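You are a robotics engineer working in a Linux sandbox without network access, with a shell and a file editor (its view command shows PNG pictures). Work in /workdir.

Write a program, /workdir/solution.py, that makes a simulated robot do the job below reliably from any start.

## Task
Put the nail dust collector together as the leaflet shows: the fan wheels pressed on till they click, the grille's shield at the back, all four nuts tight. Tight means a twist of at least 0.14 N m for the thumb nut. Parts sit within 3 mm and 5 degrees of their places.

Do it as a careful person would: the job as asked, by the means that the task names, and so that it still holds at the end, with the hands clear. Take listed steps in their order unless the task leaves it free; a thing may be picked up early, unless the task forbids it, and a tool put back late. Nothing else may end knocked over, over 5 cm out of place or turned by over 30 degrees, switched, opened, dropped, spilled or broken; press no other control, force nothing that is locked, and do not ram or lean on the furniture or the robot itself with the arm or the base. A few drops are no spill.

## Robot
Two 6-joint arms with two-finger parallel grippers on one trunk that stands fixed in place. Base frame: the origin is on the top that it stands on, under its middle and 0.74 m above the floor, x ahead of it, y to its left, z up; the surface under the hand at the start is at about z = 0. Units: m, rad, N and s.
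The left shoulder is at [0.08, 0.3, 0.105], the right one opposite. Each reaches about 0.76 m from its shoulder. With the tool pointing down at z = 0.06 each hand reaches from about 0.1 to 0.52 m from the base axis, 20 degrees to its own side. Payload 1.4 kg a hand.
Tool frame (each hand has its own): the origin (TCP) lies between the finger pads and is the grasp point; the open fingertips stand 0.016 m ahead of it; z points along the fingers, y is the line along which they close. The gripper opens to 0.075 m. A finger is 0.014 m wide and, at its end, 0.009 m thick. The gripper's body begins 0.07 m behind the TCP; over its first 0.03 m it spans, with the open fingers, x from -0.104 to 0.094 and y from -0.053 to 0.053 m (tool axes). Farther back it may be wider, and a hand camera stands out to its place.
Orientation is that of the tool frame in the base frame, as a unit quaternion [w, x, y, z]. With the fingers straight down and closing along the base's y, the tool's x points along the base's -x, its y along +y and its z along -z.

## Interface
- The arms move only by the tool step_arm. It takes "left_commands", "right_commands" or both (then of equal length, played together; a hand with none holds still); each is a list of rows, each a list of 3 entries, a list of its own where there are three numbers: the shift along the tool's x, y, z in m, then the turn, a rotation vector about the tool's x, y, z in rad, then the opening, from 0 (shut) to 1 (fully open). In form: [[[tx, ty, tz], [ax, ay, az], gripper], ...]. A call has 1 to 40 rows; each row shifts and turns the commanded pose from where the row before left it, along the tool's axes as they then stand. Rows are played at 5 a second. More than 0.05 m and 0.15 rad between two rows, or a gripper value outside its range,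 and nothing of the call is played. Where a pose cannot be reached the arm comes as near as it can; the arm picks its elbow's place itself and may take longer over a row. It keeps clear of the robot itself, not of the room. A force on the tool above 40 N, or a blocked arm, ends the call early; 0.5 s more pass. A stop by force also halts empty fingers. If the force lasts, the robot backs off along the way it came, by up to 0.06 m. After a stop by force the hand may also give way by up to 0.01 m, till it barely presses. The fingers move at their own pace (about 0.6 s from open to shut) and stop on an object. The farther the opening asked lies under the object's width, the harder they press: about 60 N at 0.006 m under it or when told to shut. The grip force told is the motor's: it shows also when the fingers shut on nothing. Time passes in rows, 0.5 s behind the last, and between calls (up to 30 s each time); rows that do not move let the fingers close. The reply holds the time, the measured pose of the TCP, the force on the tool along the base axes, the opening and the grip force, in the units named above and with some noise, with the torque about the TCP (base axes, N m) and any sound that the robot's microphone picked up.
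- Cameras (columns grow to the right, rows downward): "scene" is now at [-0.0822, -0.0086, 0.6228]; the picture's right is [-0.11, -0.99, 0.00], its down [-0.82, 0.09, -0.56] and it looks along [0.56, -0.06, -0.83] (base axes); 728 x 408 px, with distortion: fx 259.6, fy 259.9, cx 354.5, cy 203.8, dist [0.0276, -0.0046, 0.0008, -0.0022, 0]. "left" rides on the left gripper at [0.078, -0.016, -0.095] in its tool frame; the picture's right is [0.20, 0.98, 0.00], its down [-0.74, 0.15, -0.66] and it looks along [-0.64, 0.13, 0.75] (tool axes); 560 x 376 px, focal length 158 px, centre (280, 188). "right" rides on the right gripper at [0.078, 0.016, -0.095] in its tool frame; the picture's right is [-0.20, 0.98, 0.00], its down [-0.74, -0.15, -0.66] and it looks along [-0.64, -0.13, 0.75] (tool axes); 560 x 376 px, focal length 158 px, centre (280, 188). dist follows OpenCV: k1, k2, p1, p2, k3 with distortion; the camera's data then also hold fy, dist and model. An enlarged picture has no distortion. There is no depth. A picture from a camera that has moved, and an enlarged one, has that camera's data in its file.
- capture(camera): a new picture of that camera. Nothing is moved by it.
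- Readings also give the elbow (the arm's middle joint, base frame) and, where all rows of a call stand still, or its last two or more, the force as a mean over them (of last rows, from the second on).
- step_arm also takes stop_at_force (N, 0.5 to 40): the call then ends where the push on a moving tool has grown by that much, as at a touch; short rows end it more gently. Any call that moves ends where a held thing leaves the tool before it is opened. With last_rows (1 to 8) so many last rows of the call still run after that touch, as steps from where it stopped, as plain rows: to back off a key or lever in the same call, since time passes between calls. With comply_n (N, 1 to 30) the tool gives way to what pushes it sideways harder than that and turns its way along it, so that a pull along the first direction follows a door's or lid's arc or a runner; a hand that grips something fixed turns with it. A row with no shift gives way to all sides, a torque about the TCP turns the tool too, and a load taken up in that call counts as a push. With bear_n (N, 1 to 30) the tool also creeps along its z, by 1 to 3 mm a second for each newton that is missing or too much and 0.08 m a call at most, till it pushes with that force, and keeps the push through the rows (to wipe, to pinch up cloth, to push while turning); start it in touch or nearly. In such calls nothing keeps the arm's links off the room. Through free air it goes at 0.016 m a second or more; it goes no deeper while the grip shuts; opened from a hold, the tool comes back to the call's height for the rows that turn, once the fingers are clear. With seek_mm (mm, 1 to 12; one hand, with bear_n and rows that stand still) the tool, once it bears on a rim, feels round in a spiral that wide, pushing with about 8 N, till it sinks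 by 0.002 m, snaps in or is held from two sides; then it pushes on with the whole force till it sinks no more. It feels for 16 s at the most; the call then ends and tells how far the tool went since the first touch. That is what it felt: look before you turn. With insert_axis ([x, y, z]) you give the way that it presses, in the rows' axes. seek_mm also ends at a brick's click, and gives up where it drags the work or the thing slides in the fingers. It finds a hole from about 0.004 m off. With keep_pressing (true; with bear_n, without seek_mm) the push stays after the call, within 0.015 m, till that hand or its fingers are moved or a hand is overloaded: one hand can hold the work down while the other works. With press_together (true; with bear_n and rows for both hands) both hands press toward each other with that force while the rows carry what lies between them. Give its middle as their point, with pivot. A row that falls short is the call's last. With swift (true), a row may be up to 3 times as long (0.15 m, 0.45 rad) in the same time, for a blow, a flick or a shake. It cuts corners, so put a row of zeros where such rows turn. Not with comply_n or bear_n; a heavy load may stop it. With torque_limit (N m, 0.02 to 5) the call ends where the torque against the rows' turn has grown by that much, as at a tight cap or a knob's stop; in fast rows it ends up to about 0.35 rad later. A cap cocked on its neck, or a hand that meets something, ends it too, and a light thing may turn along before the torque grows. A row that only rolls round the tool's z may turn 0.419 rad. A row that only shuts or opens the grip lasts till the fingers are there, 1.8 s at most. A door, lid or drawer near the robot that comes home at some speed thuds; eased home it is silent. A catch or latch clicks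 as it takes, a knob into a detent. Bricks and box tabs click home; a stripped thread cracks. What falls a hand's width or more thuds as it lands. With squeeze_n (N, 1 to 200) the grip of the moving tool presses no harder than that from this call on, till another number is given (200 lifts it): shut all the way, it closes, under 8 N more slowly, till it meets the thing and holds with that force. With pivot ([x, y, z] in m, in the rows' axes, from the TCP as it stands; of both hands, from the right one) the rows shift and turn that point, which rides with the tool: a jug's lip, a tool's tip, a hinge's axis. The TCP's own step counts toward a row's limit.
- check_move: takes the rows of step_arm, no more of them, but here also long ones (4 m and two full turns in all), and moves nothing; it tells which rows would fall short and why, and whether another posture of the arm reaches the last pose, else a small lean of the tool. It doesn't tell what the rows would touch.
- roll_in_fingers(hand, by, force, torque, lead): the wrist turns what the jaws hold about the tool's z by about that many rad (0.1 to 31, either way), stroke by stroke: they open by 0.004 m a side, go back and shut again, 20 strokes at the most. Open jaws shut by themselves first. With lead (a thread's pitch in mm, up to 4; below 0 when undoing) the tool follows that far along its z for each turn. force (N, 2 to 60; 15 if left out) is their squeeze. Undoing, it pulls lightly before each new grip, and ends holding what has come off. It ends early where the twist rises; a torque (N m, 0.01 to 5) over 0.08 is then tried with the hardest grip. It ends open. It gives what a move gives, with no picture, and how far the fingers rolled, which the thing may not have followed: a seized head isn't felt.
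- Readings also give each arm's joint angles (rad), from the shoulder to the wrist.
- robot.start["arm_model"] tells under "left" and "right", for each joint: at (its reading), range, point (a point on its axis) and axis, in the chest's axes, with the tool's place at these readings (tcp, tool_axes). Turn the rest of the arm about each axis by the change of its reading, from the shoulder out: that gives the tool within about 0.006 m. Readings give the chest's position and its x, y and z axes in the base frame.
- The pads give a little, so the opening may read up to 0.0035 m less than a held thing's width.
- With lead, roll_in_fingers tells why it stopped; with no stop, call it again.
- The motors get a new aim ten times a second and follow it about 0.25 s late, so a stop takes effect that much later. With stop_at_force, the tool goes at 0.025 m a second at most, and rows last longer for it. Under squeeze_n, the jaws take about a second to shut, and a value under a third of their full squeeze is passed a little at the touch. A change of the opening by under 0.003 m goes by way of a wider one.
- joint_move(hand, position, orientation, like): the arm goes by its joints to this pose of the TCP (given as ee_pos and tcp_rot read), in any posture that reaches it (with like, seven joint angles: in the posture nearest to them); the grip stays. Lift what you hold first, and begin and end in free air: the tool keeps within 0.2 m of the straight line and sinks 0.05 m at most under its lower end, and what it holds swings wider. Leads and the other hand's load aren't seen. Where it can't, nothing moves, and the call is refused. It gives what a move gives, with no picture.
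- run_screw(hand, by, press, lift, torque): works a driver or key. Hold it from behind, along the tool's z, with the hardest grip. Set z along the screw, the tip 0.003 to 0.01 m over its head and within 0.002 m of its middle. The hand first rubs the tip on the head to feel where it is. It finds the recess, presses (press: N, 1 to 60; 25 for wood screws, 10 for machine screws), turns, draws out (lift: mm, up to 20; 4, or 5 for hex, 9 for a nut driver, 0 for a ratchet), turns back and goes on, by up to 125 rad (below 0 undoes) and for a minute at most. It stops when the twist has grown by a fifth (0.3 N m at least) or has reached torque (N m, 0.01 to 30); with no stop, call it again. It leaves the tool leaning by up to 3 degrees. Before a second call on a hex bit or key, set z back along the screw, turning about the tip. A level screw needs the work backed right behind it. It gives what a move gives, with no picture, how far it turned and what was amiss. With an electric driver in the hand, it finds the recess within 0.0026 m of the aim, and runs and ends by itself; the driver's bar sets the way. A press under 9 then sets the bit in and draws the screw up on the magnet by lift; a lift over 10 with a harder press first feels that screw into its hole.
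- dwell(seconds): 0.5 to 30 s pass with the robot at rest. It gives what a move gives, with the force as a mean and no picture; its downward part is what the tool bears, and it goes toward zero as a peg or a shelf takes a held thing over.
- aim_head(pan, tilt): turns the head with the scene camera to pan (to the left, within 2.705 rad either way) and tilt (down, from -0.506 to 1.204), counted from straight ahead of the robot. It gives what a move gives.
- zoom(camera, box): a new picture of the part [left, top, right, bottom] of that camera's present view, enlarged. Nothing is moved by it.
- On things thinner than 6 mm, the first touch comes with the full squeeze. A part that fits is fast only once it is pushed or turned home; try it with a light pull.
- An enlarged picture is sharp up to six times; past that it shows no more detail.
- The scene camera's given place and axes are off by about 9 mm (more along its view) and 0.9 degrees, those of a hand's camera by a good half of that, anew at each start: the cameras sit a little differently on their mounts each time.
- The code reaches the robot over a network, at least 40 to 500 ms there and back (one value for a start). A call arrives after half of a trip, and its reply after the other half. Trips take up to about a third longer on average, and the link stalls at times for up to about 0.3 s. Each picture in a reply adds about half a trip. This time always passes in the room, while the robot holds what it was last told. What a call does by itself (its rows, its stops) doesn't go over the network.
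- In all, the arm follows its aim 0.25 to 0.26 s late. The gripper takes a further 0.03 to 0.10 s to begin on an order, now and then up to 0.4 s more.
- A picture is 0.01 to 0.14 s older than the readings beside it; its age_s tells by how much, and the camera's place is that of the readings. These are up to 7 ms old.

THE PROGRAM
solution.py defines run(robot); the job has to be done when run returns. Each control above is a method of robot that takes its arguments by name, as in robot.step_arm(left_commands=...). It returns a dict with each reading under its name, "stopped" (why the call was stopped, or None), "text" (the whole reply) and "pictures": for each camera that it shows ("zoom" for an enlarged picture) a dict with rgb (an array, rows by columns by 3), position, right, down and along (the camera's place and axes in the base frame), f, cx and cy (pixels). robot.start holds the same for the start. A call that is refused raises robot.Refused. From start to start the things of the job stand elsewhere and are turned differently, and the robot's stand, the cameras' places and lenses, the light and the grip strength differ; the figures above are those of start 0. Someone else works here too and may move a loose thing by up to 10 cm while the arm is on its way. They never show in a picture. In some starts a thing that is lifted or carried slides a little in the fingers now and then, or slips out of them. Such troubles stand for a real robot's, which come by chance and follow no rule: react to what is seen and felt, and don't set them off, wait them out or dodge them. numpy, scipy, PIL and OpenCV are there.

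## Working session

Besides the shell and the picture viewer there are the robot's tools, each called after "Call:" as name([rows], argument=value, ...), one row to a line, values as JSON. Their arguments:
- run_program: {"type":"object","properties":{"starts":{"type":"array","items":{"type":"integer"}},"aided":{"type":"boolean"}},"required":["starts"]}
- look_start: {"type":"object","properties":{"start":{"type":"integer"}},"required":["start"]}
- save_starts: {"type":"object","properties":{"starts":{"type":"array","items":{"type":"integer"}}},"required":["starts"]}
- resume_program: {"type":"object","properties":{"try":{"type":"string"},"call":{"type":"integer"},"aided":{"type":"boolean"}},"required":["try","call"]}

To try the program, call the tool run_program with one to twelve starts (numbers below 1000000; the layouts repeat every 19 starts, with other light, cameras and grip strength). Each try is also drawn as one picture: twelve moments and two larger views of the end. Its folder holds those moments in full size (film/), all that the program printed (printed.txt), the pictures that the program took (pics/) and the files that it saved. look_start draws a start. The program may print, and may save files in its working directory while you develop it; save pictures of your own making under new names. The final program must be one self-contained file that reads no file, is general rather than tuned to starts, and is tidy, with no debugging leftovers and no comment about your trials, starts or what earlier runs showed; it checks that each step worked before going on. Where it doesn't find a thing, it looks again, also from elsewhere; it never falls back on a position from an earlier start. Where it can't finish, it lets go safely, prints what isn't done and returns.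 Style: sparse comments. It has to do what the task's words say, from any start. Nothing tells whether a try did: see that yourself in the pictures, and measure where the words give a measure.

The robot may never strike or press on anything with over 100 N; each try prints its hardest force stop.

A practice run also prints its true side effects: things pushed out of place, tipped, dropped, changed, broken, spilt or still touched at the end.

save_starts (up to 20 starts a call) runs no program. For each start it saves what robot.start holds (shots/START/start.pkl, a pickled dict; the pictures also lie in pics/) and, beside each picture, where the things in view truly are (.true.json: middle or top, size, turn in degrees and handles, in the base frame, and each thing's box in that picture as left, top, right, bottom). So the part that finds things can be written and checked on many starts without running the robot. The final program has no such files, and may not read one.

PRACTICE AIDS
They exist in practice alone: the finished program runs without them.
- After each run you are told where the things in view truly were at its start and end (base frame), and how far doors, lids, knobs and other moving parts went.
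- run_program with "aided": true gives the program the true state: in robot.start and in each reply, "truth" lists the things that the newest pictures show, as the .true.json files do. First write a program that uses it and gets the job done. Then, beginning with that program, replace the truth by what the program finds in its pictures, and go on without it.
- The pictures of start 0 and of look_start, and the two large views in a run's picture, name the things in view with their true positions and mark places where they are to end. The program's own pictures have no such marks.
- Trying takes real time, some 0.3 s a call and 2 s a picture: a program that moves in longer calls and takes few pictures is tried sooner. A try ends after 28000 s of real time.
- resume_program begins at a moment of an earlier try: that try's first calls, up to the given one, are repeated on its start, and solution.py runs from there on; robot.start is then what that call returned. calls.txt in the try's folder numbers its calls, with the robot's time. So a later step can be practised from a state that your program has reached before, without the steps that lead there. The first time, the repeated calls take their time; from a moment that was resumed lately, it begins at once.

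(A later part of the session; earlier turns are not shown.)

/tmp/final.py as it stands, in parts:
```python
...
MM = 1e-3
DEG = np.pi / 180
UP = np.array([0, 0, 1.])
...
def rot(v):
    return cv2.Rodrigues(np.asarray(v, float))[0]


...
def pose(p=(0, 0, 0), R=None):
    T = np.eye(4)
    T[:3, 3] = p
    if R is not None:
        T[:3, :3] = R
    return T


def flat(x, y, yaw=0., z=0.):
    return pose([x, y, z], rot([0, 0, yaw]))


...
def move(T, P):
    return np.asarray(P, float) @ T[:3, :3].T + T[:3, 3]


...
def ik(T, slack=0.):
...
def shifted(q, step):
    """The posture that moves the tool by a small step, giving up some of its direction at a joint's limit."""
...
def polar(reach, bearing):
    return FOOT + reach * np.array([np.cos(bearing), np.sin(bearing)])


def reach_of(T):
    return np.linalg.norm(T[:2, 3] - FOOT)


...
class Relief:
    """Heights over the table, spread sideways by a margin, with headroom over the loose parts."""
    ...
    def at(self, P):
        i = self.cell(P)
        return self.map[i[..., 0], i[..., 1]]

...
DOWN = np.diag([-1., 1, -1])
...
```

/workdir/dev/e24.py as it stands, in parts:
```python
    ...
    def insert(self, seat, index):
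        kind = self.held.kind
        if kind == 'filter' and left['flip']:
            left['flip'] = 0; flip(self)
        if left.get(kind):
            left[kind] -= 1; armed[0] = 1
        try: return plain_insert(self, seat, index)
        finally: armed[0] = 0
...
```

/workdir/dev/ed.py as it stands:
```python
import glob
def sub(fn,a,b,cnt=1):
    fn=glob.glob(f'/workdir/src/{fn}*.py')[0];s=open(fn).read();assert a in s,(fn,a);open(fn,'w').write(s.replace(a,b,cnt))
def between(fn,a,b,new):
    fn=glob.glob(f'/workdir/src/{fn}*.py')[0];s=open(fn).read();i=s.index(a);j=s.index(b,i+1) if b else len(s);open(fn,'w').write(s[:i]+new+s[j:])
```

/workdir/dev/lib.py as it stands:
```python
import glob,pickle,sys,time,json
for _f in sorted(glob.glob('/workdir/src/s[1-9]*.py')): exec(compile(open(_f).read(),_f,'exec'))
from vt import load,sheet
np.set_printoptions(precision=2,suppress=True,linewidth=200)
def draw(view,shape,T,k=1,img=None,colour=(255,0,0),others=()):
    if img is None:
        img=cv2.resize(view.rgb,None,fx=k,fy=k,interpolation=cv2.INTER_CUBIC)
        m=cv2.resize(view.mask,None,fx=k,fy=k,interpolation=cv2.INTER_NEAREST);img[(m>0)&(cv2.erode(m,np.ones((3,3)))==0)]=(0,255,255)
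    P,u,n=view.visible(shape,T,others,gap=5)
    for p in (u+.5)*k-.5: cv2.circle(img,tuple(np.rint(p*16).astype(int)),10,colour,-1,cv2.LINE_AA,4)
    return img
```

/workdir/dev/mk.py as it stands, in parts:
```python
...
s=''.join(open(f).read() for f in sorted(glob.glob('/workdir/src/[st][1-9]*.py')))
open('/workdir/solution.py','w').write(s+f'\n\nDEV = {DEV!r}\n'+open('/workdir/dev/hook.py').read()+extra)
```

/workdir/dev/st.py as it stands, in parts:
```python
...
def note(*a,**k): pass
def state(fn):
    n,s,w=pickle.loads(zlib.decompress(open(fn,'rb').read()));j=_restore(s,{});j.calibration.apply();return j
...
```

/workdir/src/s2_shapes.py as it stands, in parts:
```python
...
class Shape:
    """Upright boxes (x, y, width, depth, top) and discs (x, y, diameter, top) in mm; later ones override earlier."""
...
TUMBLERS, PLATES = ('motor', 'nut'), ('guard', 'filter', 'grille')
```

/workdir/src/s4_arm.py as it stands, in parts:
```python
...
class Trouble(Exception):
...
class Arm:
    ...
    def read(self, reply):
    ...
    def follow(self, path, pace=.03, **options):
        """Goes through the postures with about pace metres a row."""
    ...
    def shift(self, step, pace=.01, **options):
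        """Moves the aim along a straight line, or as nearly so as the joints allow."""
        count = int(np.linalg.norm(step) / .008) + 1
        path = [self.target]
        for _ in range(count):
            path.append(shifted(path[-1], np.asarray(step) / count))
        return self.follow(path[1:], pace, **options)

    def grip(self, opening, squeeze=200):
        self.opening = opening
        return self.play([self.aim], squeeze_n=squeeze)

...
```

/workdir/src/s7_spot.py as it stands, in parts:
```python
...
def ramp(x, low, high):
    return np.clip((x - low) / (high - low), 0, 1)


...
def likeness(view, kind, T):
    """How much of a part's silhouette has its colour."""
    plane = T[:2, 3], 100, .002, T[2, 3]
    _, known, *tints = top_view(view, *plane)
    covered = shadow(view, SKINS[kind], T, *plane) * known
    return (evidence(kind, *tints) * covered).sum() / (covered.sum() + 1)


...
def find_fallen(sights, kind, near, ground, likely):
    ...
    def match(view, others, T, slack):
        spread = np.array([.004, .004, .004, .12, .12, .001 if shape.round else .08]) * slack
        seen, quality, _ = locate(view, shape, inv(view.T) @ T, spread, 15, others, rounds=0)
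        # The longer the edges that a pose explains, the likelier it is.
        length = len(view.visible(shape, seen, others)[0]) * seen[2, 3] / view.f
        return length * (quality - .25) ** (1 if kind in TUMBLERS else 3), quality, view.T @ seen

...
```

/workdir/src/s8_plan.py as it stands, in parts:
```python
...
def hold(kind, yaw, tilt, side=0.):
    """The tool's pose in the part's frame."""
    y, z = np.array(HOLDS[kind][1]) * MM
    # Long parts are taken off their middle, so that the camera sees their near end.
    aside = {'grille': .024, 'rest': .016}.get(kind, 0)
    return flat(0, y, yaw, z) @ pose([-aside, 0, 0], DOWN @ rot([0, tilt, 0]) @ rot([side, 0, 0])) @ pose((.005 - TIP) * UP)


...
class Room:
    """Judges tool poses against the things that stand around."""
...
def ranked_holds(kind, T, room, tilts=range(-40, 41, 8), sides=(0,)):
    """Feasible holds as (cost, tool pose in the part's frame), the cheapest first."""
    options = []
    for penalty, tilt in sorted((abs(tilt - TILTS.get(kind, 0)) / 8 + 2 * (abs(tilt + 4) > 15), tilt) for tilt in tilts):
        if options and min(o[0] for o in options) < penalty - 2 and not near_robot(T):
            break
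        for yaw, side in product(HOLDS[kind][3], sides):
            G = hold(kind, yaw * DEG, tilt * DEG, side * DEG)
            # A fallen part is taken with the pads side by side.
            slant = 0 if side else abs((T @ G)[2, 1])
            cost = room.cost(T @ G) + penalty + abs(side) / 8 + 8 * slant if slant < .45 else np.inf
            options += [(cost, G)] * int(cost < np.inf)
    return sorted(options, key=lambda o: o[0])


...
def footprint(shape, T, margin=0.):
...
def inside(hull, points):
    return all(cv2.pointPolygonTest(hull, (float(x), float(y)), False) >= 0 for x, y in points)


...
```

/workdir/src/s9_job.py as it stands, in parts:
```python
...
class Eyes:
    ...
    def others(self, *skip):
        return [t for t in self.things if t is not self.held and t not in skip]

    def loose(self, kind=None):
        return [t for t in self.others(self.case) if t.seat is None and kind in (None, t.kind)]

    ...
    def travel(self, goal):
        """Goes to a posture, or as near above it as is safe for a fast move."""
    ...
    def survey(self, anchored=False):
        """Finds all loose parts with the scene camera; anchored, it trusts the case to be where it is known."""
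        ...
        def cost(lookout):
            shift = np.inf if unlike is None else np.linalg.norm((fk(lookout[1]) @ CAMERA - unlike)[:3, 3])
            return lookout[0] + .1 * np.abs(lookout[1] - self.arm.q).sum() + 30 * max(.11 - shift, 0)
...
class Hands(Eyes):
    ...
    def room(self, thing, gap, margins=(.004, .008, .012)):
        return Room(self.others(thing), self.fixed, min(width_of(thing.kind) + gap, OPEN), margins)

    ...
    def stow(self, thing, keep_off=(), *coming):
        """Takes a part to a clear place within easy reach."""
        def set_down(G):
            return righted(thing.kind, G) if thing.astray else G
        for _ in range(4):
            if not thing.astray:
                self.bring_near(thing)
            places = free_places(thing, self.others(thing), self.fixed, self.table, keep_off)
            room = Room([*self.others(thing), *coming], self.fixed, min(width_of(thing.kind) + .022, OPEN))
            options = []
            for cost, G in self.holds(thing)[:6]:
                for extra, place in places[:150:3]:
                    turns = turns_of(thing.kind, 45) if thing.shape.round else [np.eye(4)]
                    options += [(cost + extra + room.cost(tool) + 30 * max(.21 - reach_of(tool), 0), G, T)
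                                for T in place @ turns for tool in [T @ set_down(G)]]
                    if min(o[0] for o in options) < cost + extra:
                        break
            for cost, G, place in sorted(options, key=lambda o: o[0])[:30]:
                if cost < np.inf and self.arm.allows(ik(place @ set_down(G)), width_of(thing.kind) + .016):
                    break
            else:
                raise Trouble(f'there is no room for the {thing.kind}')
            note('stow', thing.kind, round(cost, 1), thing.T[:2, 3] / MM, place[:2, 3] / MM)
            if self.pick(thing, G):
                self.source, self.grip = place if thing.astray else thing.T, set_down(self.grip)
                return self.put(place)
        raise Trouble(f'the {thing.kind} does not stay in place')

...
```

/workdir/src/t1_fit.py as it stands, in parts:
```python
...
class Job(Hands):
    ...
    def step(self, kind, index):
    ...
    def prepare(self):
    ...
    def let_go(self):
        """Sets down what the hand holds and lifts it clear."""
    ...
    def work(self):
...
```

```bash
cd /workdir; cat > /tmp/p.py <<'E'
import sys; sys.path.insert(0,'/workdir/dev')
from ed import *
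sub('s7',"""        # The longer the edges that a pose explains""","""        # An empty seat has the part's outline too, but not its colour.
        quality *= ramp(likeness(view, kind, view.T @ seen), .3, .5)
        # The longer the edges that a pose explains""")
sub('s8',"""            cost = room.cost(T @ G) + penalty + abs(side) / 8 + 8 * slant if slant < .45 else np.inf
""","""            cost = room.cost(T @ G) + penalty + abs(side) / 8 + 8 * slant if slant < steepest else np.inf
""")
sub('s8',"""    options = []
    for penalty, tilt in sorted(""","""    options, steepest = [], .45 if kind in TUMBLERS else .8
    for penalty, tilt in sorted(""")
E
python3 /tmp/p.py; cat dev/mk.py; ls keep/046_start105/*.z; grep -n -E "TROUBLE|CHECKP|examine|HEARD|stow|fetch" keep/046_start105/log.txt | cut -c1-170 | sed -n 1,60p; cat src/s4_arm.py
```

```text
import sys,glob,base64
DEV={};extra=''
for a in sys.argv[1:]:
    k,v=a.split('=')
    if k=='state': DEV[k]=base64.b64encode(open(v,'rb').read()).decode()
    elif k=='exp': extra=open(v).read()
    else: DEV[k]=eval(v)
s=''.join(open(f).read() for f in sorted(glob.glob('/workdir/src/[st][1-9]*.py')))
open('/workdir/solution.py','w').write(s+f'\n\nDEV = {DEV!r}\n'+open('/workdir/dev/hook.py').read()+extra)
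keep/046_start105/state167.z
keep/046_start105/state202.z
keep/046_start105/state238.z
keep/046_start105/state274.z
keep/046_start105/state313.z
keep/046_start105/state432.z
keep/046_start105/state463.z
27:45 64s stow motor 3.2 [372.  -29.2] [ 436.6 -137.9] 
32:62 98s stow nut 2.7 [ 270.  -133.5] [ 309.7 -313.1] 
37:79 118s stow nut 3.7 [228.3 -59.4] [ 360.7 -224.8] 
42:100 138s stow nut 5.3 [305.8  -3.7] [ 263.3 -352.7] 
74:167 234s CHECKPOINT 0 
75:167 234s fetch motor [ 432.1 -139.1] [np.float64(1.8), np.float64(1.8), np.float64(1.9)] 
96:202 291s CHECKPOINT 1 
97:202 291s fetch motor [409.9 -83. ] [np.float64(1.8), np.float64(1.9), np.float64(1.9)] 
124:238 340s CHECKPOINT 2 
125:238 340s fetch wheel [ 274.9 -245.7] [np.float64(0.0), np.float64(0.1), np.float64(0.1)] 
146:274 381s CHECKPOINT 3 
147:274 381s fetch wheel [ 164.6 -152.8] [np.float64(0.2), np.float64(0.2), np.float64(0.2)] 
172:313 425s CHECKPOINT 4 
184:334 465s stow filter 2.3 [ 514.1 -380.2] [ 447.8 -259.1] 
195:363 507s stow grille 12.1 [ 406.5 -437.1] [ 177.7 -177.3] 
205:395 574s fetch guard [ 485.3 -425.6] [np.float64(0.6), np.float64(1.0), np.float64(2.0)] 
230:432 613s CHECKPOINT 5 
231:432 613s fetch filter [ 450.1 -256.4] [np.float64(0.1), np.float64(1.1), np.float64(1.8)] 
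251:463 646s CHECKPOINT 6 
257:473 668s fetch filter [ 503.3 -487.3] [np.float64(0.3), np.float64(0.3), np.float64(1.3)] 
264:492 705s TROUBLE the filter slipped out 
270:513 734s examine filter 0.71 [198.6 -25.4  64.8] [205.  -28.9  60.7] 14 #98
271:513 734s examine filter 0.71 [198.6 -25.4  64.8] [205.  -28.9  60.7] 14 #99
272:514 734s stow filter 4.6 [205.  -28.9] [ 410.  -299.1] 
277:525 762s TROUBLE the arm was stopped: stopped in row 9 (right hand): the held thing left the tool; the commanded pose is now the measured one 
283:546 790s examine filter 0 [ 347.  -134.1   64.8] [ 347.  -134.1   64.8] 0 #102
284:546 790s examine filter 0 [ 347.  -134.1   64.8] [ 347.  -134.1   64.8] 0 #103
286:558 804s examine filter 0.42 [ 390.2 -241.1   16.5] [ 384.7 -243.1   22.4] 17 #105
287:558 804s examine filter 0.42 [ 390.2 -241.1   16.5] [ 384.7 -243.1   22.4] 17 #106
302:612 888s examine filter 0.4 [ 349.6 -263.2   16.5] [ 381.8 -244.    17.6] 22 #117
303:612 888s examine filter 0.4 [ 349.6 -263.2   16.5] [ 381.8 -244.    17.6] 22 #118
304:620 907s examine filter 0 [271.7 -78.1  64.5] [271.7 -78.1  64.5] 0 #119
305:620 907s examine filter 0 [271.7 -78.1  64.5] [271.7 -78.1  64.5] 0 #120
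306:620 907s TROUBLE no filter is in sight 
326:687 994s examine filter 0.37 [ 385.5 -249.1   15.9] [ 379.1 -250.5   21.8] 18 #132
327:687 994s examine filter 0.37 [ 385.5 -249.1   15.9] [ 379.1 -250.5   21.8] 18 #133
328:695 1018s examine filter 0 [272.7 -78.3  64.5] [272.7 -78.3  64.5] 0 #134
329:695 1018s examine filter 0 [272.7 -78.3  64.5] [272.7 -78.3  64.5] 0 #135
330:695 1018s TROUBLE no filter is in sight 
350:762 1102s examine filter 0.45 [ 377.  -251.8   16.4] [ 381.9 -242.8   13.6] 18 #147
351:762 1102s examine filter 0.45 [ 377.  -251.8   16.4] [ 381.9 -242.8   13.6] 18 #148
352:770 1126s examine filter 0 [265.3 -78.5  64.7] [265.3 -78.5  64.7] 0 #149
353:770 1126s examine filter 0 [265.3 -78.5  64.7] [265.3 -78.5  64.7] 0 #150
354:770 1126s TROUBLE no filter is in sight 
374:837 1208s examine filter 0.65 [272.  -85.7  64.6] [272.2 -76.4  67.4] 1 #162
375:837 1208s examine filter 0.65 [272.  -85.7  64.6] [272.2 -76.4  67.4] 1 #163
376:845 1226s examine filter 0 [272.1 -76.5  67.4] [272.1 -76.5  67.4] 0 #164
377:845 1226s examine filter 0 [272.1 -76.5  67.4] [272.1 -76.5  67.4] 0 #165
379:857 1238s examine filter 0 [268.4 -79.7  64.8] [268.4 -79.7  64.8] 0 #167
380:857 1238s examine filter 0 [268.4 -79.7  64.8] [268.4 -79.7  64.8] 0 #168
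381:865 1250s examine filter 0.36 [ 390.3 -206.    15.8] [ 380.6 -247.    23.3] 17 #169
382:865 1250s examine filter 0.36 [ 390.3 -206.    15.8] [ 380.6 -247.    23.3] 17 #170
397:919 1341s examine filter 0.31 [ 388.3 -261.2   16. ] [ 383.2 -244.6   15. ] 23 #181
398:919 1341s examine filter 0.31 [ 388.3 -261.2   16. ] [ 383.2 -244.6   15. ] 23 #182
399:927 1364s examine filter 0.4 [ 351.3 -262.6   15.9] [ 379.6 -242.    17.9] 18 #183
400:927 1364s examine filter 0.4 [ 351.3 -262.6   15.9] [ 379.6 -242.    17.9] 18 #184
401:935 1387s examine filter 0 [272.  -85.8  64.5] [272.  -85.8  64.5] 0 #185
402:935 1387s examine filter 0 [272.  -85.8  64.5] [272.  -85.8  64.5] 0 #186
403:935 1387s TROUBLE no filter is in sight 


# ---------------------------------------------------------------- the arm

OPEN = .075
CAMERA = pose([.07785, .01628, -.09543], rot(rotvec(np.array(
    [[-.20294, -.73871, -.64275], [.97919, -.1531, -.13321], [0, -.65641, .75441]]))))
RUN_UP = np.array([.015, -.04, -.035, .035, .03, .03])
STIFFNESS = np.array([80, 80, 80, 10, 10, 10])
FRICTION = np.array([4, 10, 6, 7, 7, 8]) * 1e-3


class Trouble(Exception):
    pass


class Slipped(Trouble):
    pass


def lead(q, force):
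    """How far the aim must lead the joints for the tool to exert a force."""
    T, points, axes = chain(q)
    return np.cross(axes, T[:3, 3] - points) @ force / STIFFNESS


class Arm:
    """Joint angles are true ones (reading plus calibrated error), apart from aim, which the motors are given."""

    def __init__(self, robot):
        self.robot = robot
        self.offset, self.mount = np.zeros(6), CAMERA
        self.lag = FRICTION * np.sign(RUN_UP)
        self.opening, self.heard = OPEN, ''
        self.read(robot.start)
        self.aim = self.reading.copy()

    def read(self, reply):
        self.reply = reply
        self.gap = reply['right_finger_gap']
        self.heard += ' '.join(re.findall(r'heard: (.*)', reply['text']))
        q = np.delete(reply['right_joint angles'], 2)
        T, points, axes = chain(q)
        # The position is given more finely than the angles.
        J = np.cross(axes, T[:3, 3] - points).T
        self.reading = q + J.T @ np.linalg.solve(J @ J.T + .06 * np.eye(3), reply['right_ee_pos'] + STAND - T[:3, 3])
        return reply

    def error(self, q):
        return self.offset + sag(q)

    @property
    def q(self):
        return self.reading + self.error(self.reading)

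    @property
    def tool(self):
        return fk(self.q)

    @property
    def target(self):
        return self.aim + self.error(self.aim)

    def rows(self, aims, opening):
        poses = [fk(q) for q in [self.aim, *aims]]
        steps = [untwist(inv(a) @ b) for a, b in zip(poses, poses[1:])]
        return [[s[:3].tolist(), s[3:].tolist(), float(np.clip(opening / OPEN, 0, 1))] for s in steps]

    def refusals(self, path, opening):
        """Asks the controller which postures of a path it would not reach."""
        rows = self.rows([q - self.error(q) for q in path], opening)
        short = re.search(r'fall short: row ([\d, ]+)', self.robot.check_move(right_commands=rows)['text'])
        return [int(n) - 1 for n in re.findall(r'\d+', short[1])] if short else []

    def allows_path(self, path):
        return not self.refusals(path[::-(len(path) // 39 + 1)][::-1], self.opening)

    def allows(self, q, opening):
        path = [*np.linspace(self.target, above(q, .12), 8)[1:], above(q, .04), q + RUN_UP, q - self.lag]
        return max(self.refusals(path, opening), default=0) < len(path) - 3

    def play(self, aims, **options):
        """One row for each aim, or more where it is far; returns why the motion was stopped, if it was."""
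        fine, most = [self.aim], np.array([.04, .138]) * (3 if 'swift' in options else 1)
        for aim in aims:
            step = np.linalg.norm(untwist(inv(fk(fine[-1])) @ fk(aim)).reshape(2, 3), axis=1)
            fine += list(np.linspace(fine[-1], aim, int((step / most).max()) + 2)[1:])
        for first in range(1, len(fine), 40):
            batch = fine[first:first + 40]
            self.read(self.robot.step_arm(right_commands=self.rows(batch, self.opening), **options))
            self.aim = batch[-1]
            if self.reply['stopped']:
                self.aim = self.reading.copy()
                return self.reply['stopped']

    def fell_short(self):
        """Where the controller cuts a move short, its commanded pose no longer matches the aim."""
        miss = np.linalg.norm(untwist(inv(fk(self.aim)) @ fk(self.reading)).reshape(2, 3), axis=1)
        short = np.abs(self.reading - self.aim).max() > .04 and np.any(miss > [.012, .04])
        if short:
            note('fell short', (self.reading - self.aim) / DEG)
            self.resync()
        return short

    def resync(self):
        """Sets the commanded pose to the measured one."""
        self.aim, self.lag = self.reading.copy(), FRICTION * np.sign(RUN_UP)
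        T = fk(self.aim)
        turn = rotvec(T[:3, :3])
        angle = np.linalg.norm(turn)
        try:
            self.read(self.robot.joint_move(
                hand='right', position=(T[:3, 3] - STAND).tolist(), like=np.insert(self.aim, 2, 0).tolist(),
                orientation=np.r_[np.cos(angle / 2), unit(turn) * np.sin(angle / 2)].tolist()))
        except self.robot.Refused:
            self.shift(-.02 * UP, stop_at_force=1)

    def follow(self, path, pace=.03, **options):
        """Goes through the postures with about pace metres a row."""
        knots = np.array([self.aim] + [q - self.error(q) for q in path])
        fine = np.vstack([knots[:1]] + [np.linspace(a, b, int(np.abs(b - a).max() / .1) + 2)[1:]
                                        for a, b in zip(knots, knots[1:])])
        poses = [fk(q) for q in fine]
        steps = np.array([untwist(inv(a) @ b) for a, b in zip(poses, poses[1:])])
        cost = np.max([np.linalg.norm(steps[:, :3], axis=1) / pace,
                       np.linalg.norm(steps[:, 3:], axis=1) / min(.135, 8 * pace),
                       np.abs(np.diff(fine, axis=0)).max(1) / .2], 0)
        time = np.r_[0, np.cumsum(cost + 1e-6)]
        at = np.linspace(0, time[-1], int(time[-1]) + 2)[1:]
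        return self.play(np.array([np.interp(at, time, column) for column in fine.T]).T, **options)

    def glide(self, path, **options):
        """One row for each posture after the first, with each joint's aim leading by its friction."""
        aims = path - [self.error(q) for q in path] + FRICTION * np.tanh(np.gradient(path, axis=0) / .002)
        return self.play(aims[1:], **options)

    def shift(self, step, pace=.01, **options):
        """Moves the aim along a straight line, or as nearly so as the joints allow."""
        count = int(np.linalg.norm(step) / .008) + 1
        path = [self.target]
        for _ in range(count):
            path.append(shifted(path[-1], np.asarray(step) / count))
        return self.follow(path[1:], pace, **options)

    def grip(self, opening, squeeze=200):
        self.opening = opening
        return self.play([self.aim], squeeze_n=squeeze)

    def settle(self, goal, points=((0, 0, 0),), tolerance=.7 * MM, tries=8):
        """Friction stops each joint short of its aim, so it always runs up from the same side and is corrected."""
        want = move(fk(goal), points)
        for attempt in range(tries):
            aim = goal - self.error(goal) - self.lag
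            if np.abs(aim + RUN_UP - self.aim).max() > .07:
                self.follow([goal + RUN_UP], .015)
            self.play([aim + RUN_UP * k for k in (.5, 1, 1, 2 / 3, 1 / 3, 0)])
            self.lag = np.clip(self.lag + (self.q - goal) * (.6 if attempt else .9), -.025, .025)
            miss = np.abs((move(self.tool, points) - want) * [1, 1, .5]).max()
            if miss < tolerance * (1 + attempt / 8):
                break
            if attempt == 2 and miss > .004:
                note('resync', round(miss / MM, 1))
                self.resync()
        return miss

    def look(self, points=None, margin=.015):
        """A hand camera picture, enlarged to take in the given points."""
        camera = self.tool @ self.mount
        box = None
        if points is not None:
            whole = View(self.robot.start['pictures']['right'])
            X = move(inv(camera), points)
            u = whole.project(X)
            rim = (margin * whole.f / np.maximum(X[:, 2:], .03))
            low, high = np.maximum((u - rim).min(0), 0), np.minimum((u + rim).max(0), whole.size)
            half = whole.size / 2 * np.clip(((high - low) / whole.size).max(), 1 / 4.5, 1)
            middle = np.clip((low + high) / 2, half, whole.size - half)
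            if half[0] < .42 * whole.size[0]:
                box = np.r_[middle - half, middle + half].tolist()
        if box:
            view = View(self.robot.zoom(camera='right', box=box)['pictures']['zoom'])
        else:
            view = View(self.robot.capture(camera='right')['pictures']['right'])
        view.T = camera
        for side in (-1, 1):
            finger = [(x, side * (self.gap / MM / 2 + y), z)
                      for z, xs, ys in ((18, (-9, 9), (0, 5)), (-20, (-45, 14), (0, 10)), (-66, (-70, 17), (0, 27)))
                      for x in xs for y in ys]
            view.cover(move(inv(self.mount), np.array(finger) * MM))
        return view
```

```bash
cd /workdir; cat > dev/e25.py <<'E'

def experiment(job):
    arm=job.arm; arm.read(job.robot.start); arm.aim=arm.reading.copy(); arm.opening=0
    f=job.loose('filter')[0]; f.doubtful=True; job.held=f; job.grip=job.hold=hold('filter',90*DEG,0)
    job.troubles=1
    job.work()
E
python3 dev/mk.py limit=1300 until=7 exp=dev/e25.py state=keep/046_start105/state463.z; sed -n '523,528p' keep/046_start105/calls.txt | cut -c1-150
```

```text
523 759.3 s step_arm
524 759.5 s check_move
525 761.8 s step_arm
526 762.8 s step_arm
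527 764.2 s step_arm
528 765.0 s joint_move
```

Call:
resume_program(try="046_start105", call=525, aided=true)

```text
start 105: the program ran to its end; ended at 1011 s after 156 calls; force stops 0; side effects: none; picture: runs/048_start105/film.png
truly, at the start (base frame, m): dust collector case middle [0.52, -0.291, 0.041], turned 139.0 degrees; fan motor middle [0.377, -0.029, 0.014], turned 145.0 degrees; pleated filter middle [0.606, -0.485, 0.011], turned 137.0 degrees; fan motor middle [0.413, -0.081, 0.014], turned 110.0 degrees; pleated filter middle [0.707, -0.567, 0.011], turned 154.0 degrees; fan guard middle [0.566, -0.709, 0.011], turned 65.0 degrees; top grille middle [0.406, -0.434, 0.014], turned 134.0 degrees; wrist rest middle [0.752, -0.429, 0.018], turned -57.0 degrees; fan wheel middle [0.275, -0.243, 0.008], turned -137.0 degrees; fan wheel middle [0.165, -0.15, 0.008], turned 71.0 degrees; thumb nut middle [0.364, -0.159, 0.008], turned 47.0 degrees; thumb nut middle [0.273, -0.133, 0.008], turned -16.0 degrees; thumb nut middle [0.231, -0.059, 0.008], turned -81.0 degrees; thumb nut middle [0.309, -0.003, 0.008], turned 110.0 degrees; bamboo tray middle [0.323, 0.356, 0.015], turned 45.0 degrees; dust collector leaflet middle [0.279, -0.563, 0.133], turned 135.0 degrees
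truly, at the end (base frame, m): dust collector case middle [0.254, -0.027, 0.041], turned 145.0 degrees; fan motor middle [0.272, -0.076, 0.021], turned 101.0 degrees; pleated filter middle [0.272, -0.076, 0.056], turned 145.0 degrees; pleated filter middle [0.2, -0.027, 0.056], turned -35.0 degrees; fan guard middle [0.237, -0.051, 0.053], turned 145.0 degrees; top grille middle [0.178, -0.172, 0.014], turned 140.0 degrees; wrist rest middle [0.752, -0.429, 0.018], turned -57.0 degrees; thumb nut middle [0.364, -0.159, 0.008], turned 47.0 degrees; thumb nut middle [0.312, -0.312, 0.008], turned -105.0 degrees; thumb nut middle [0.363, -0.222, 0.008], turned -79.0 degrees; bamboo tray middle [0.323, 0.356, 0.015], turned 45.0 degrees
```

```bash
cd /workdir; cut -c1-190 runs/048_start105/log.txt | grep -v -E "survey|measure|lowered|dipped|settled"
```

```text
484 792s examine filter 0.0 [ 410.1 -295.5    0. ] [ 412.5 -295.5   10.7] 3 #2
484 792s examine filter 0.0 [ 410.1 -295.5    0. ] [ 412.5 -295.5   10.7] 3 #3
488 800s search filter [ 410.1 -295.5] [] [] #4
502 822s search filter [ 174.6 -335.5] [] [] #6
506 827s search filter [403.  -28.5] [] [] #7
510 832s search filter [  54.2 -100.1] [] [] #8
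514 836s search filter [190.4  35.5] [] [(0.22, 256.0, -64.0, 65.0), (0.15, 227.0, -41.0, 64.0)] #9
518 840s search filter [ 323.3 -156.2] [] [(0.22, 256.0, -64.0, 65.0), (0.15, 227.0, -41.0, 64.0)] #10
522 846s search filter [ 336.3 -416.8] [] [(0.22, 256.0, -64.0, 65.0), (0.15, 227.0, -41.0, 64.0)] #11
526 850s search filter [ 560. -300.] [] [(0.22, 256.0, -64.0, 65.0), (0.15, 227.0, -41.0, 64.0)] #12
530 853s search filter [ 633.2 -477.3] [] [(0.22, 256.0, -64.0, 65.0), (0.15, 227.0, -41.0, 64.0)] #13
534 857s search filter [ 555.2 -638.8] [] [(0.22, 256.0, -64.0, 65.0), (0.15, 227.0, -41.0, 64.0)] #14
538 864s search filter [253.  -29.2] [] [(0.24, 261.0, -64.0, 64.0), (0.17, 192.0, -31.0, 64.0)] #15
546 871s examine filter 0.71 [200.  -36.6  64.4] [202.4 -26.6  43.8] 0 #16
546 871s examine filter 0.71 [200.  -36.6  64.4] [202.4 -26.6  43.8] 0 #17
554 897s examine filter 0.57 [202.4 -26.6  43.8] [202.1 -26.9  44.1] 1 #18
554 897s examine filter 0.57 [202.4 -26.6  43.8] [202.1 -26.9  44.1] 1 #19
555 897s stow filter 2.8 [202.1 -26.9] [ 410.  -299.1] 
562 923s at grasp filter 0.3 [ 1.4 -0.6  0.7 -0.1 -0.1 -0.2] [ 0.2 -1.1  0.2 -0.1  0.4  0.5] 
563 924s grip 4.6 50.2 [ 1.6 -0.   0.5 -0.  -0.  -0. ] 
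568 932s put [ 0.4 -1.7 -1.1 -0.8  0.4  0.1] 
579 943s examine filter 0.76 [ 411.3 -297.9    0. ] [ 403.  -302.9   -3.3] 3 #21
579 943s examine filter 0.76 [ 411.3 -297.9    0. ] [ 403.  -302.9   -3.3] 3 #22
579 943s fetch filter [ 403.  -302.9] [np.float64(0.1), np.float64(1.1), np.float64(1.6)] 
588 975s at grasp filter 0.3 [ 0.4  0.4  1.5 -0.1 -0.1 -0.1] [-0.1 -0.9 -0.2  0.3  0.4  0.2] 
589 976s grip 4.7 49.7 [ 0.3  0.   2.5 -0.  -0.1 -0. ] 
591 978s held 1 0.62 [ 2.2  0.4  1.  -0.3 -0.9  0.3] #24
591 978s turn 0.0 
596 985s held 1 0.62 [-0.5  0.2 -3.8  0.4  0.2  0.2] #25
603 995s held 0.4 0.63 [ 0. -0. -0.  0.  0. -0.] #27
604 995s hover [-0.1 -1.  23.  -0.2 -0.2  0. ] 
608 1001s held 0.4 0.63 [-0. -0.  0. -0. -0. -0.] #29
609 1001s hover [ 0.6  0.3 22.2  0.1  0.3 -0.3] 
619 1010s seated filter 0.8 [ 0.1 -0.4 -0.5  0.3 -0.6 -0. ] 
619 1010s CHECKPOINT 7 
619 1010s real 314 cpu 88 
```

View /workdir/runs/048_start105/film.png

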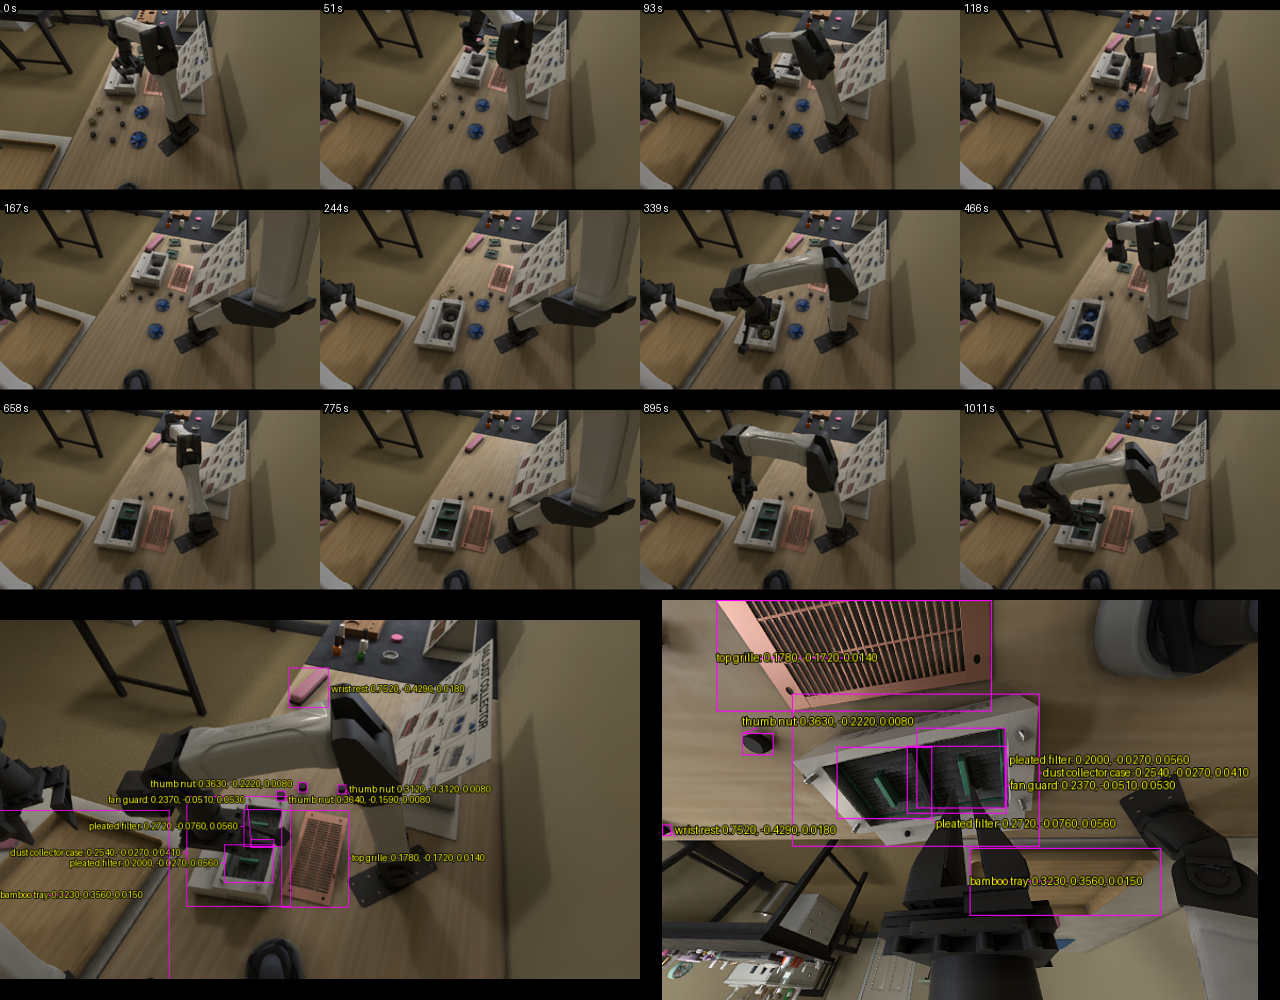

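```bash
cd /workdir; cat dev/e24.py; sed -n 95,210p src/s1_geom.py
```

```text
def experiment(job):
    global ORDER
    random = np.random.default_rng(int(job.robot.start['pictures']['scene']['rgb'].astype(np.int64).sum()))
    if random.random() < .42:
        steps = [('motor', 0), ('wheel', 0), ('guard', 0), ('filter', 0), ('rest', 0)]
        left = dict(wheel=2, guard=1, filter=1, rest=1, flip=0)
    else:
        steps = [('guard', 0), ('filter', 1), ('grille', 0), ('rest', 0)]
        left = dict(guard=int(random.random() < .5), filter=1, grille=1, rest=1, flip=1)
    note('PLAN', steps, left)
    armed = [0]
    plain_play, plain_insert, plain_rows = Arm.play, Job.insert, Arm.rows
    def play(arm, aims, **options):
        if armed[0] and len(aims) > 7 and job.held is not None:
            armed[0] = 0
            k = min(int(len(aims) * random.uniform(.35, 1.05)), len(aims), 36)
            batch = [*aims[:k], *[aims[min(k + i, len(aims) - 1)] for i in range(2)]]
            rows = plain_rows(arm, batch, 0)
            for r in rows[-3:]: r[2] = min((width_of(job.held.kind) + .012) / OPEN, 1)
            arm.read(job.robot.step_arm(right_commands=rows)); arm.aim = arm.reading.copy() if arm.reply['stopped'] else batch[-1]
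            T = arm.tool @ inv(job.grip)
            note('DROP', job.held.kind, k, len(aims), T[:3, 3] / MM, 'in case', (inv(job.case.T) @ T)[:3, 3] / MM)
            arm.opening = width_of(job.held.kind) + .012
            arm.shift(UP * .04); arm.grip(0)
            raise Trouble('dropped for a test')
        return plain_play(arm, aims, **options)
    def flip(job):
        arm, thing = job.arm, job.held
        room = Room(job.others(), job.fixed, .02); options = []
        for reach, bearing, roll in product((.42, .46, .5, .54), np.arange(-.4, .5, .08), (1.57, -1.57)):
            T = pose([*polar(reach, bearing), .098], rot([0, 0, bearing]) @ rot([0, -100 * DEG, 0]) @ DOWN @ rot([0, 0, roll]))
            spot_ = flat(*polar(reach - .02, bearing))
            if inside(job.table, footprint(thing.shape, spot_, .03)) and not Relief(job.others(), job.fixed, .03).at(move(spot_, thing.shape.sole)).any():
                options.append((room.cost(T) + room.cost(T @ pose(-.05 * UP)) + 10 * reach, T))
        cost, T = min(options, key=lambda o: o[0], default=(np.inf, None))
        if cost == np.inf: return note('NO FLIP')
        arm.shift(UP * .03); job.travel(ik(T)); arm.settle(ik(T), tolerance=.004)
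        arm.opening = .03; arm.follow([ik(T), ik(T @ pose(-.06 * UP), .1)], .03)
        note('DROP flip', T[:3, 3] / MM); arm.shift(UP * .06); arm.grip(0)
        raise Trouble('flipped for a test')
    def insert(self, seat, index):
        kind = self.held.kind
        if kind == 'filter' and left['flip']:
            left['flip'] = 0; flip(self)
        if left.get(kind):
            left[kind] -= 1; armed[0] = 1
        try: return plain_insert(self, seat, index)
        finally: armed[0] = 0
    Arm.play, Job.insert = play, insert
    failed = []
    for step in steps:
        ORDER = [step]; real = 0
        while job.todo() and real < 3:
            try:
                if job.troubles: job.let_go()
                if not job.ready: job.prepare()
                else:
                    if job.troubles: job.survey()
                    job.step(*step)
                job.troubles, job.ghosts, job.refused = 0, [], []
            except Exception as trouble:
                note('TROUBLE', _tb.format_exc() if not isinstance(trouble, Trouble) else trouble)
                test = 'for a test' in str(trouble)
                job.troubles = 1 if test else job.troubles + 1; real += not test
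        note('RESULT', step, 'FAILED' if job.todo() else 'ok', real)
        if job.todo():
            failed.append(step)
            break
    job.let_go(); job.travel(PARK)
    print('failed', failed)

def angle_between(A, B):
    return np.linalg.norm(rotvec(A[:3, :3].T @ B[:3, :3]))


def apart(A, B):
    return np.linalg.norm(A[:2, 3] - B[:2, 3])


# ---------------------------------------------------------------- kinematics of the right arm

FOOT = np.array([.06, -.3])
JOINT_POINTS = np.array([[.06, -.3, .064], [.08, -.3, .105], [.08, -.3, .369],
                         [.325, -.3, .429], [.3989, -.3, .429], [.4343, -.3, .429]])
JOINT_AXES = np.array([[0, 0, 1.], [0, 1, 0], [0, 1, 0], [0, 1, 0], [0, 0, -1], [1, 0, 0]])
Q_ZERO = np.array([0, 0, 1, 0, 1, 0]) * np.pi / 2
Q_LOW = np.array([-1.2, -1.45, .52, -1.46, .4, -1.96])
Q_HIGH = np.array([2.2, 1.95, 2.95, 1.46, 2.74, 1.96])
TOOL_ZERO = pose([.5653, -.3, .385], [[0, 0, 1], [0, 1, 0], [-1, 0, 0]])
BASE, SHOULDER = np.eye(6)[:2]
# The fingers as a stack of blocks: distance from the tip, extent backward and thickness, in mm.
FINGER = (0, 8, 9), (14.5, 32, 9.5), (32, 60, 17), (56, 92, 24)
# How far the arm stands from its nominal place; the calibration fills it in.
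STAND = np.zeros(3)


def chain(q):
    """Tool pose, and a point on each joint's axis with its direction."""
    R, t = np.eye(3), STAND
    points, axes = [], []
    for p, a, angle in zip(JOINT_POINTS, JOINT_AXES, q - Q_ZERO):
        points.append(R @ p + t)
        axes.append(R @ a)
        R = R @ rot(a * angle)
        t = points[-1] - R @ p
    return pose(t, R) @ TOOL_ZERO, np.array(points), np.array(axes)


def fk(q):
    return chain(q)[0]


def ik(T, slack=0.):
    wrist = move(T, [-.044, 0, -.1664]) - STAND
    q1 = np.arctan2(*(wrist[:2] - FOOT)[::-1])
    R = rot([0, 0, -q1]) @ T[:3, :3] @ TOOL_ZERO[:3, :3].T
    pitch = np.arctan2(-R[2, 0], R[0, 0])
    r = np.hypot(*(wrist[:2] - FOOT)) - .02 - .0739 * np.cos(pitch)
    z = wrist[2] - .105 + .0739 * np.sin(pitch)
    upper, fore = .264, np.hypot(.245, .06)
    cosine = (r * r + z * z - upper * upper - fore * fore) / (2 * upper * fore)
    if abs(cosine) > 1:
        return None
    bend = np.arccos(cosine)
    q2 = np.arctan2(r, z) - np.arctan2(fore * np.sin(bend), upper + fore * cosine)
    q3 = bend + np.arctan2(.06, .245)
    q = np.array([q1, q2, q3, pitch - q2 - q3 + np.pi / 2,
                  np.arccos(np.clip(R[1, 0], -1, 1)), np.arctan2(-R[1, 2], R[1, 1])])
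    return q if np.all(q > Q_LOW - slack) and np.all(q < Q_HIGH + slack) else None


def sag(q):
    """How far the links bend beyond the motors under their own weight."""
    T, points, axes = chain(q)
    centres = np.array([points[1:3].mean(0), points[2:4].mean(0), points[4], move(T, [-.03, 0, -.09])])
    masses = np.array([1.2, 1, .4, .9]) * (np.arange(6)[:, None] < [2, 3, 4, 6])
    levers = masses @ centres - masses.sum(1, keepdims=True) * points
    return np.cross(levers, axes)[:, 2] * 9.8 * np.array([0, .07, .08, .2, .3, 0]) * DEG


def shifted(q, step):
    """The posture that moves the tool by a small step, giving up some of its direction at a joint's limit."""
    goal = pose(step) @ fk(q)
    exact = ik(goal)
    if exact is not None:
        return exact
    for _ in range(3):
        T, points, axes = chain(q)
        J = np.c_[np.cross(axes, T[:3, 3] - points), axes * .05].T
        miss = np.r_[goal[:3, 3] - T[:3, 3], rotvec(goal[:3, :3] @ T[:3, :3].T) * .05]
        for _ in range(2):
            new = q + J.T @ np.linalg.solve(J @ J.T + 1e-5 * np.eye(6), miss)
            J = J * ((new > Q_LOW) & (new < Q_HIGH))
        q = np.clip(new, Q_LOW, Q_HIGH)
    return q


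def above(q, height):
    for _ in range(4):
        q = shifted(q, UP * height / 4)
    return q


def polar(reach, bearing):
    return FOOT + reach * np.array([np.cos(bearing), np.sin(bearing)])


def reach_of(T):
    return np.linalg.norm(T[:2, 3] - FOOT)


def bearing_of(T):
    return np.arctan2(*(T[:2, 3] - FOOT)[::-1])


def hand_points(gap):
    """Points on the surface of the fingers, the gripper's body and its camera, in the tool frame."""
    points = []
    for s, back, thick in FINGER:
        for side, y in product((-1, 1), gap / MM / 2 + np.linspace(0, thick, 2 + (thick > 10))):
            points += [(x, side * y, 16 - s) for x in np.linspace(-back, 7 + s * .08, int(back / 7) + 2)]
            points += [(8 + s * .08, side * y, 8 - s * 1.1)]
    points += [(x, y, z) for x in (-104, -75, -45, -15, 16) for y in (-53, -26, 0, 26, 53) for z in (-70, -100)]
    points += [(x, y, z) for x in (45, 70, 96) for y in (-3, 37) for z in (-84, -120)]
    points += [(x - 44, y, z) for x, y in ((38, 0), (0, 38), (-38, 0), (0, -38)) for z in (-135, -175)]
    return np.array(points) * MM
```

```bash
cd /workdir; cat > dev/e26.py <<'E'

def flip_pose(job, thing):
    room = Room(job.others(thing), job.fixed, .02); options = []
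    relief = Relief(job.others(thing), job.fixed, .01)
    for reach, bearing in product(np.arange(.3, .56, .03), np.arange(-.6, .5, .08)):
        spot_ = flat(*polar(reach, bearing))
        ring_ = Shape((0, 0, 150, 1))
        if not inside(job.table, footprint(ring_, spot_, .02)): continue
        busy = np.mean(relief.at(move(spot_, ring_.sole)) > 0)
        if busy > .1: continue
        for z, up, swing in product((.11, .14, .17, .2, .24), (20, 35), (0, -.5, .5, -1, 1)):
            T = pose([*polar(reach, bearing), z], rot([0, 0, bearing + swing]) @ rot([0, -(90 + up) * DEG, 0]) @ DOWN)
            if ik(T) is not None:
                options.append((room.cost(T) / 3 + 30 * z - up / 15 + 30 * busy + 10 * abs(reach - .42), T))
    return min(options, key=lambda o: o[0], default=(np.inf, None))

def experiment(job):
    global ORDER
    plain_insert = Job.insert
    left = [2]
    def insert(self, seat, index):
        arm, thing = job.arm, job.held
        left[0] -= 1
        if left[0] < 0: raise KeyboardInterrupt
        cost, T = flip_pose(job, thing)
        if cost == np.inf:
            note('NO FLIP'); raise KeyboardInterrupt
        arm.shift(UP * .03); job.travel(ik(T))
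        arm.opening = .035; arm.follow([ik(T), shifted(ik(T), -.05 * T[:3, 2] * [1, 1, 0] + .02 * UP)], .02)
        note('DROP flip', T[:3, 3] / MM, T[:3, 2]); arm.shift(UP * .06); arm.grip(0)
        raise Trouble('flipped for a test')
    Job.insert = insert
    ORDER = [('filter', 0)]; real = 0
    while real < 3:
        try:
            if job.troubles: job.let_go()
            if not job.ready: job.prepare()
            else:
                if job.troubles: job.survey()
                job.step('filter', 0)
            job.troubles, job.ghosts, job.refused = 0, [], []
        except Exception as trouble:
            note('TROUBLE', _tb.format_exc() if not isinstance(trouble, Trouble) else trouble)
            test = 'for a test' in str(trouble)
            job.troubles = 1 if test else job.troubles + 1; real += not test
E
cat > dev/u32.py <<'E'
import os,sys,re; os.chdir('/workdir'); sys.path.insert(0,'dev')
from st import *
exec(open('dev/e26.py').read())
for run in sorted(glob.glob('keep/046*')):
    fn=sorted(glob.glob(run+'/state*.z'),key=lambda s:int(s.split('state')[1][:-2]))[0]
    j=state(fn);f=min(j.loose('filter'),key=lambda t:reach_of(t.T));t=time.time()
    c,T=flip_pose(j,f);print(run,round(c,1),T is not None and (T[:3,3].round(2),T[:3,2].round(2)),round(time.time()-t,1))
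E
python3 dev/u32.py
```

```text
keep/046_start100 6.0 (array([ 0.48, -0.25,  0.24]), array([0.93, 0.11, 0.34])) 0.3
keep/046_start102 6.0 (array([ 0.48, -0.25,  0.24]), array([0.93, 0.11, 0.34])) 0.2
keep/046_start103 5.9 (array([ 0.48, -0.35,  0.24]), array([ 0.93, -0.11,  0.34])) 0.4
keep/046_start104 6.2 (array([ 0.51, -0.28,  0.24]), array([0.94, 0.04, 0.34])) 0.1
keep/046_start105 6.0 (array([ 0.48, -0.25,  0.24]), array([0.93, 0.11, 0.34])) 0.3
keep/046_start111 6.0 (array([ 0.48, -0.32,  0.24]), array([ 0.94, -0.04,  0.34])) 0.3
keep/046_start112 6.2 (array([ 0.51, -0.25,  0.24]), array([0.93, 0.11, 0.34])) 0.2
keep/046_start113 6.0 (array([ 0.45, -0.25,  0.2 ]), array([0.93, 0.11, 0.34])) 0.4
keep/046_start114 6.0 (array([ 0.48, -0.28,  0.24]), array([0.94, 0.04, 0.34])) 0.3
keep/046_start117 6.0 (array([ 0.48, -0.25,  0.24]), array([0.93, 0.11, 0.34])) 0.3
keep/046_start118 6.5 (array([ 0.54, -0.28,  0.24]), array([0.94, 0.04, 0.34])) 0.2
keep/046_start120 5.9 (array([ 0.48, -0.32,  0.24]), array([ 0.94, -0.04,  0.34])) 0.3
```

```bash
cd /workdir; python3 - <<'E'
s=open('dev/e26.py').read()
s=s.replace("product((.11, .14, .17, .2, .24), (20, 35), (0, -.5, .5, -1, 1))","product((.11, .13, .15, .17, .2, .24), (6, 12, 20), (0, -.5, .5, -1, 1))").replace("30 * z - up / 15","30 * z - up / 12")
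open('dev/e26.py','w').write(s)
E
python3 dev/u32.py | head -5; python3 dev/mk.py limit=900 exp=dev/e26.py
```

```text
keep/046_start100 3.8 (array([ 0.48, -0.25,  0.13]), array([0.99, 0.12, 0.1 ])) 0.9
keep/046_start102 3.7 (array([ 0.48, -0.25,  0.13]), array([0.81, 0.58, 0.1 ])) 0.8
keep/046_start103 3.6 (array([ 0.48, -0.35,  0.13]), array([ 0.81, -0.58,  0.1 ])) 1.2
keep/046_start104 3.7 (array([ 0.51, -0.28,  0.13]), array([0.85, 0.51, 0.1 ])) 0.2
keep/046_start105 3.8 (array([ 0.48, -0.25,  0.13]), array([0.81, 0.58, 0.1 ])) 0.8
```

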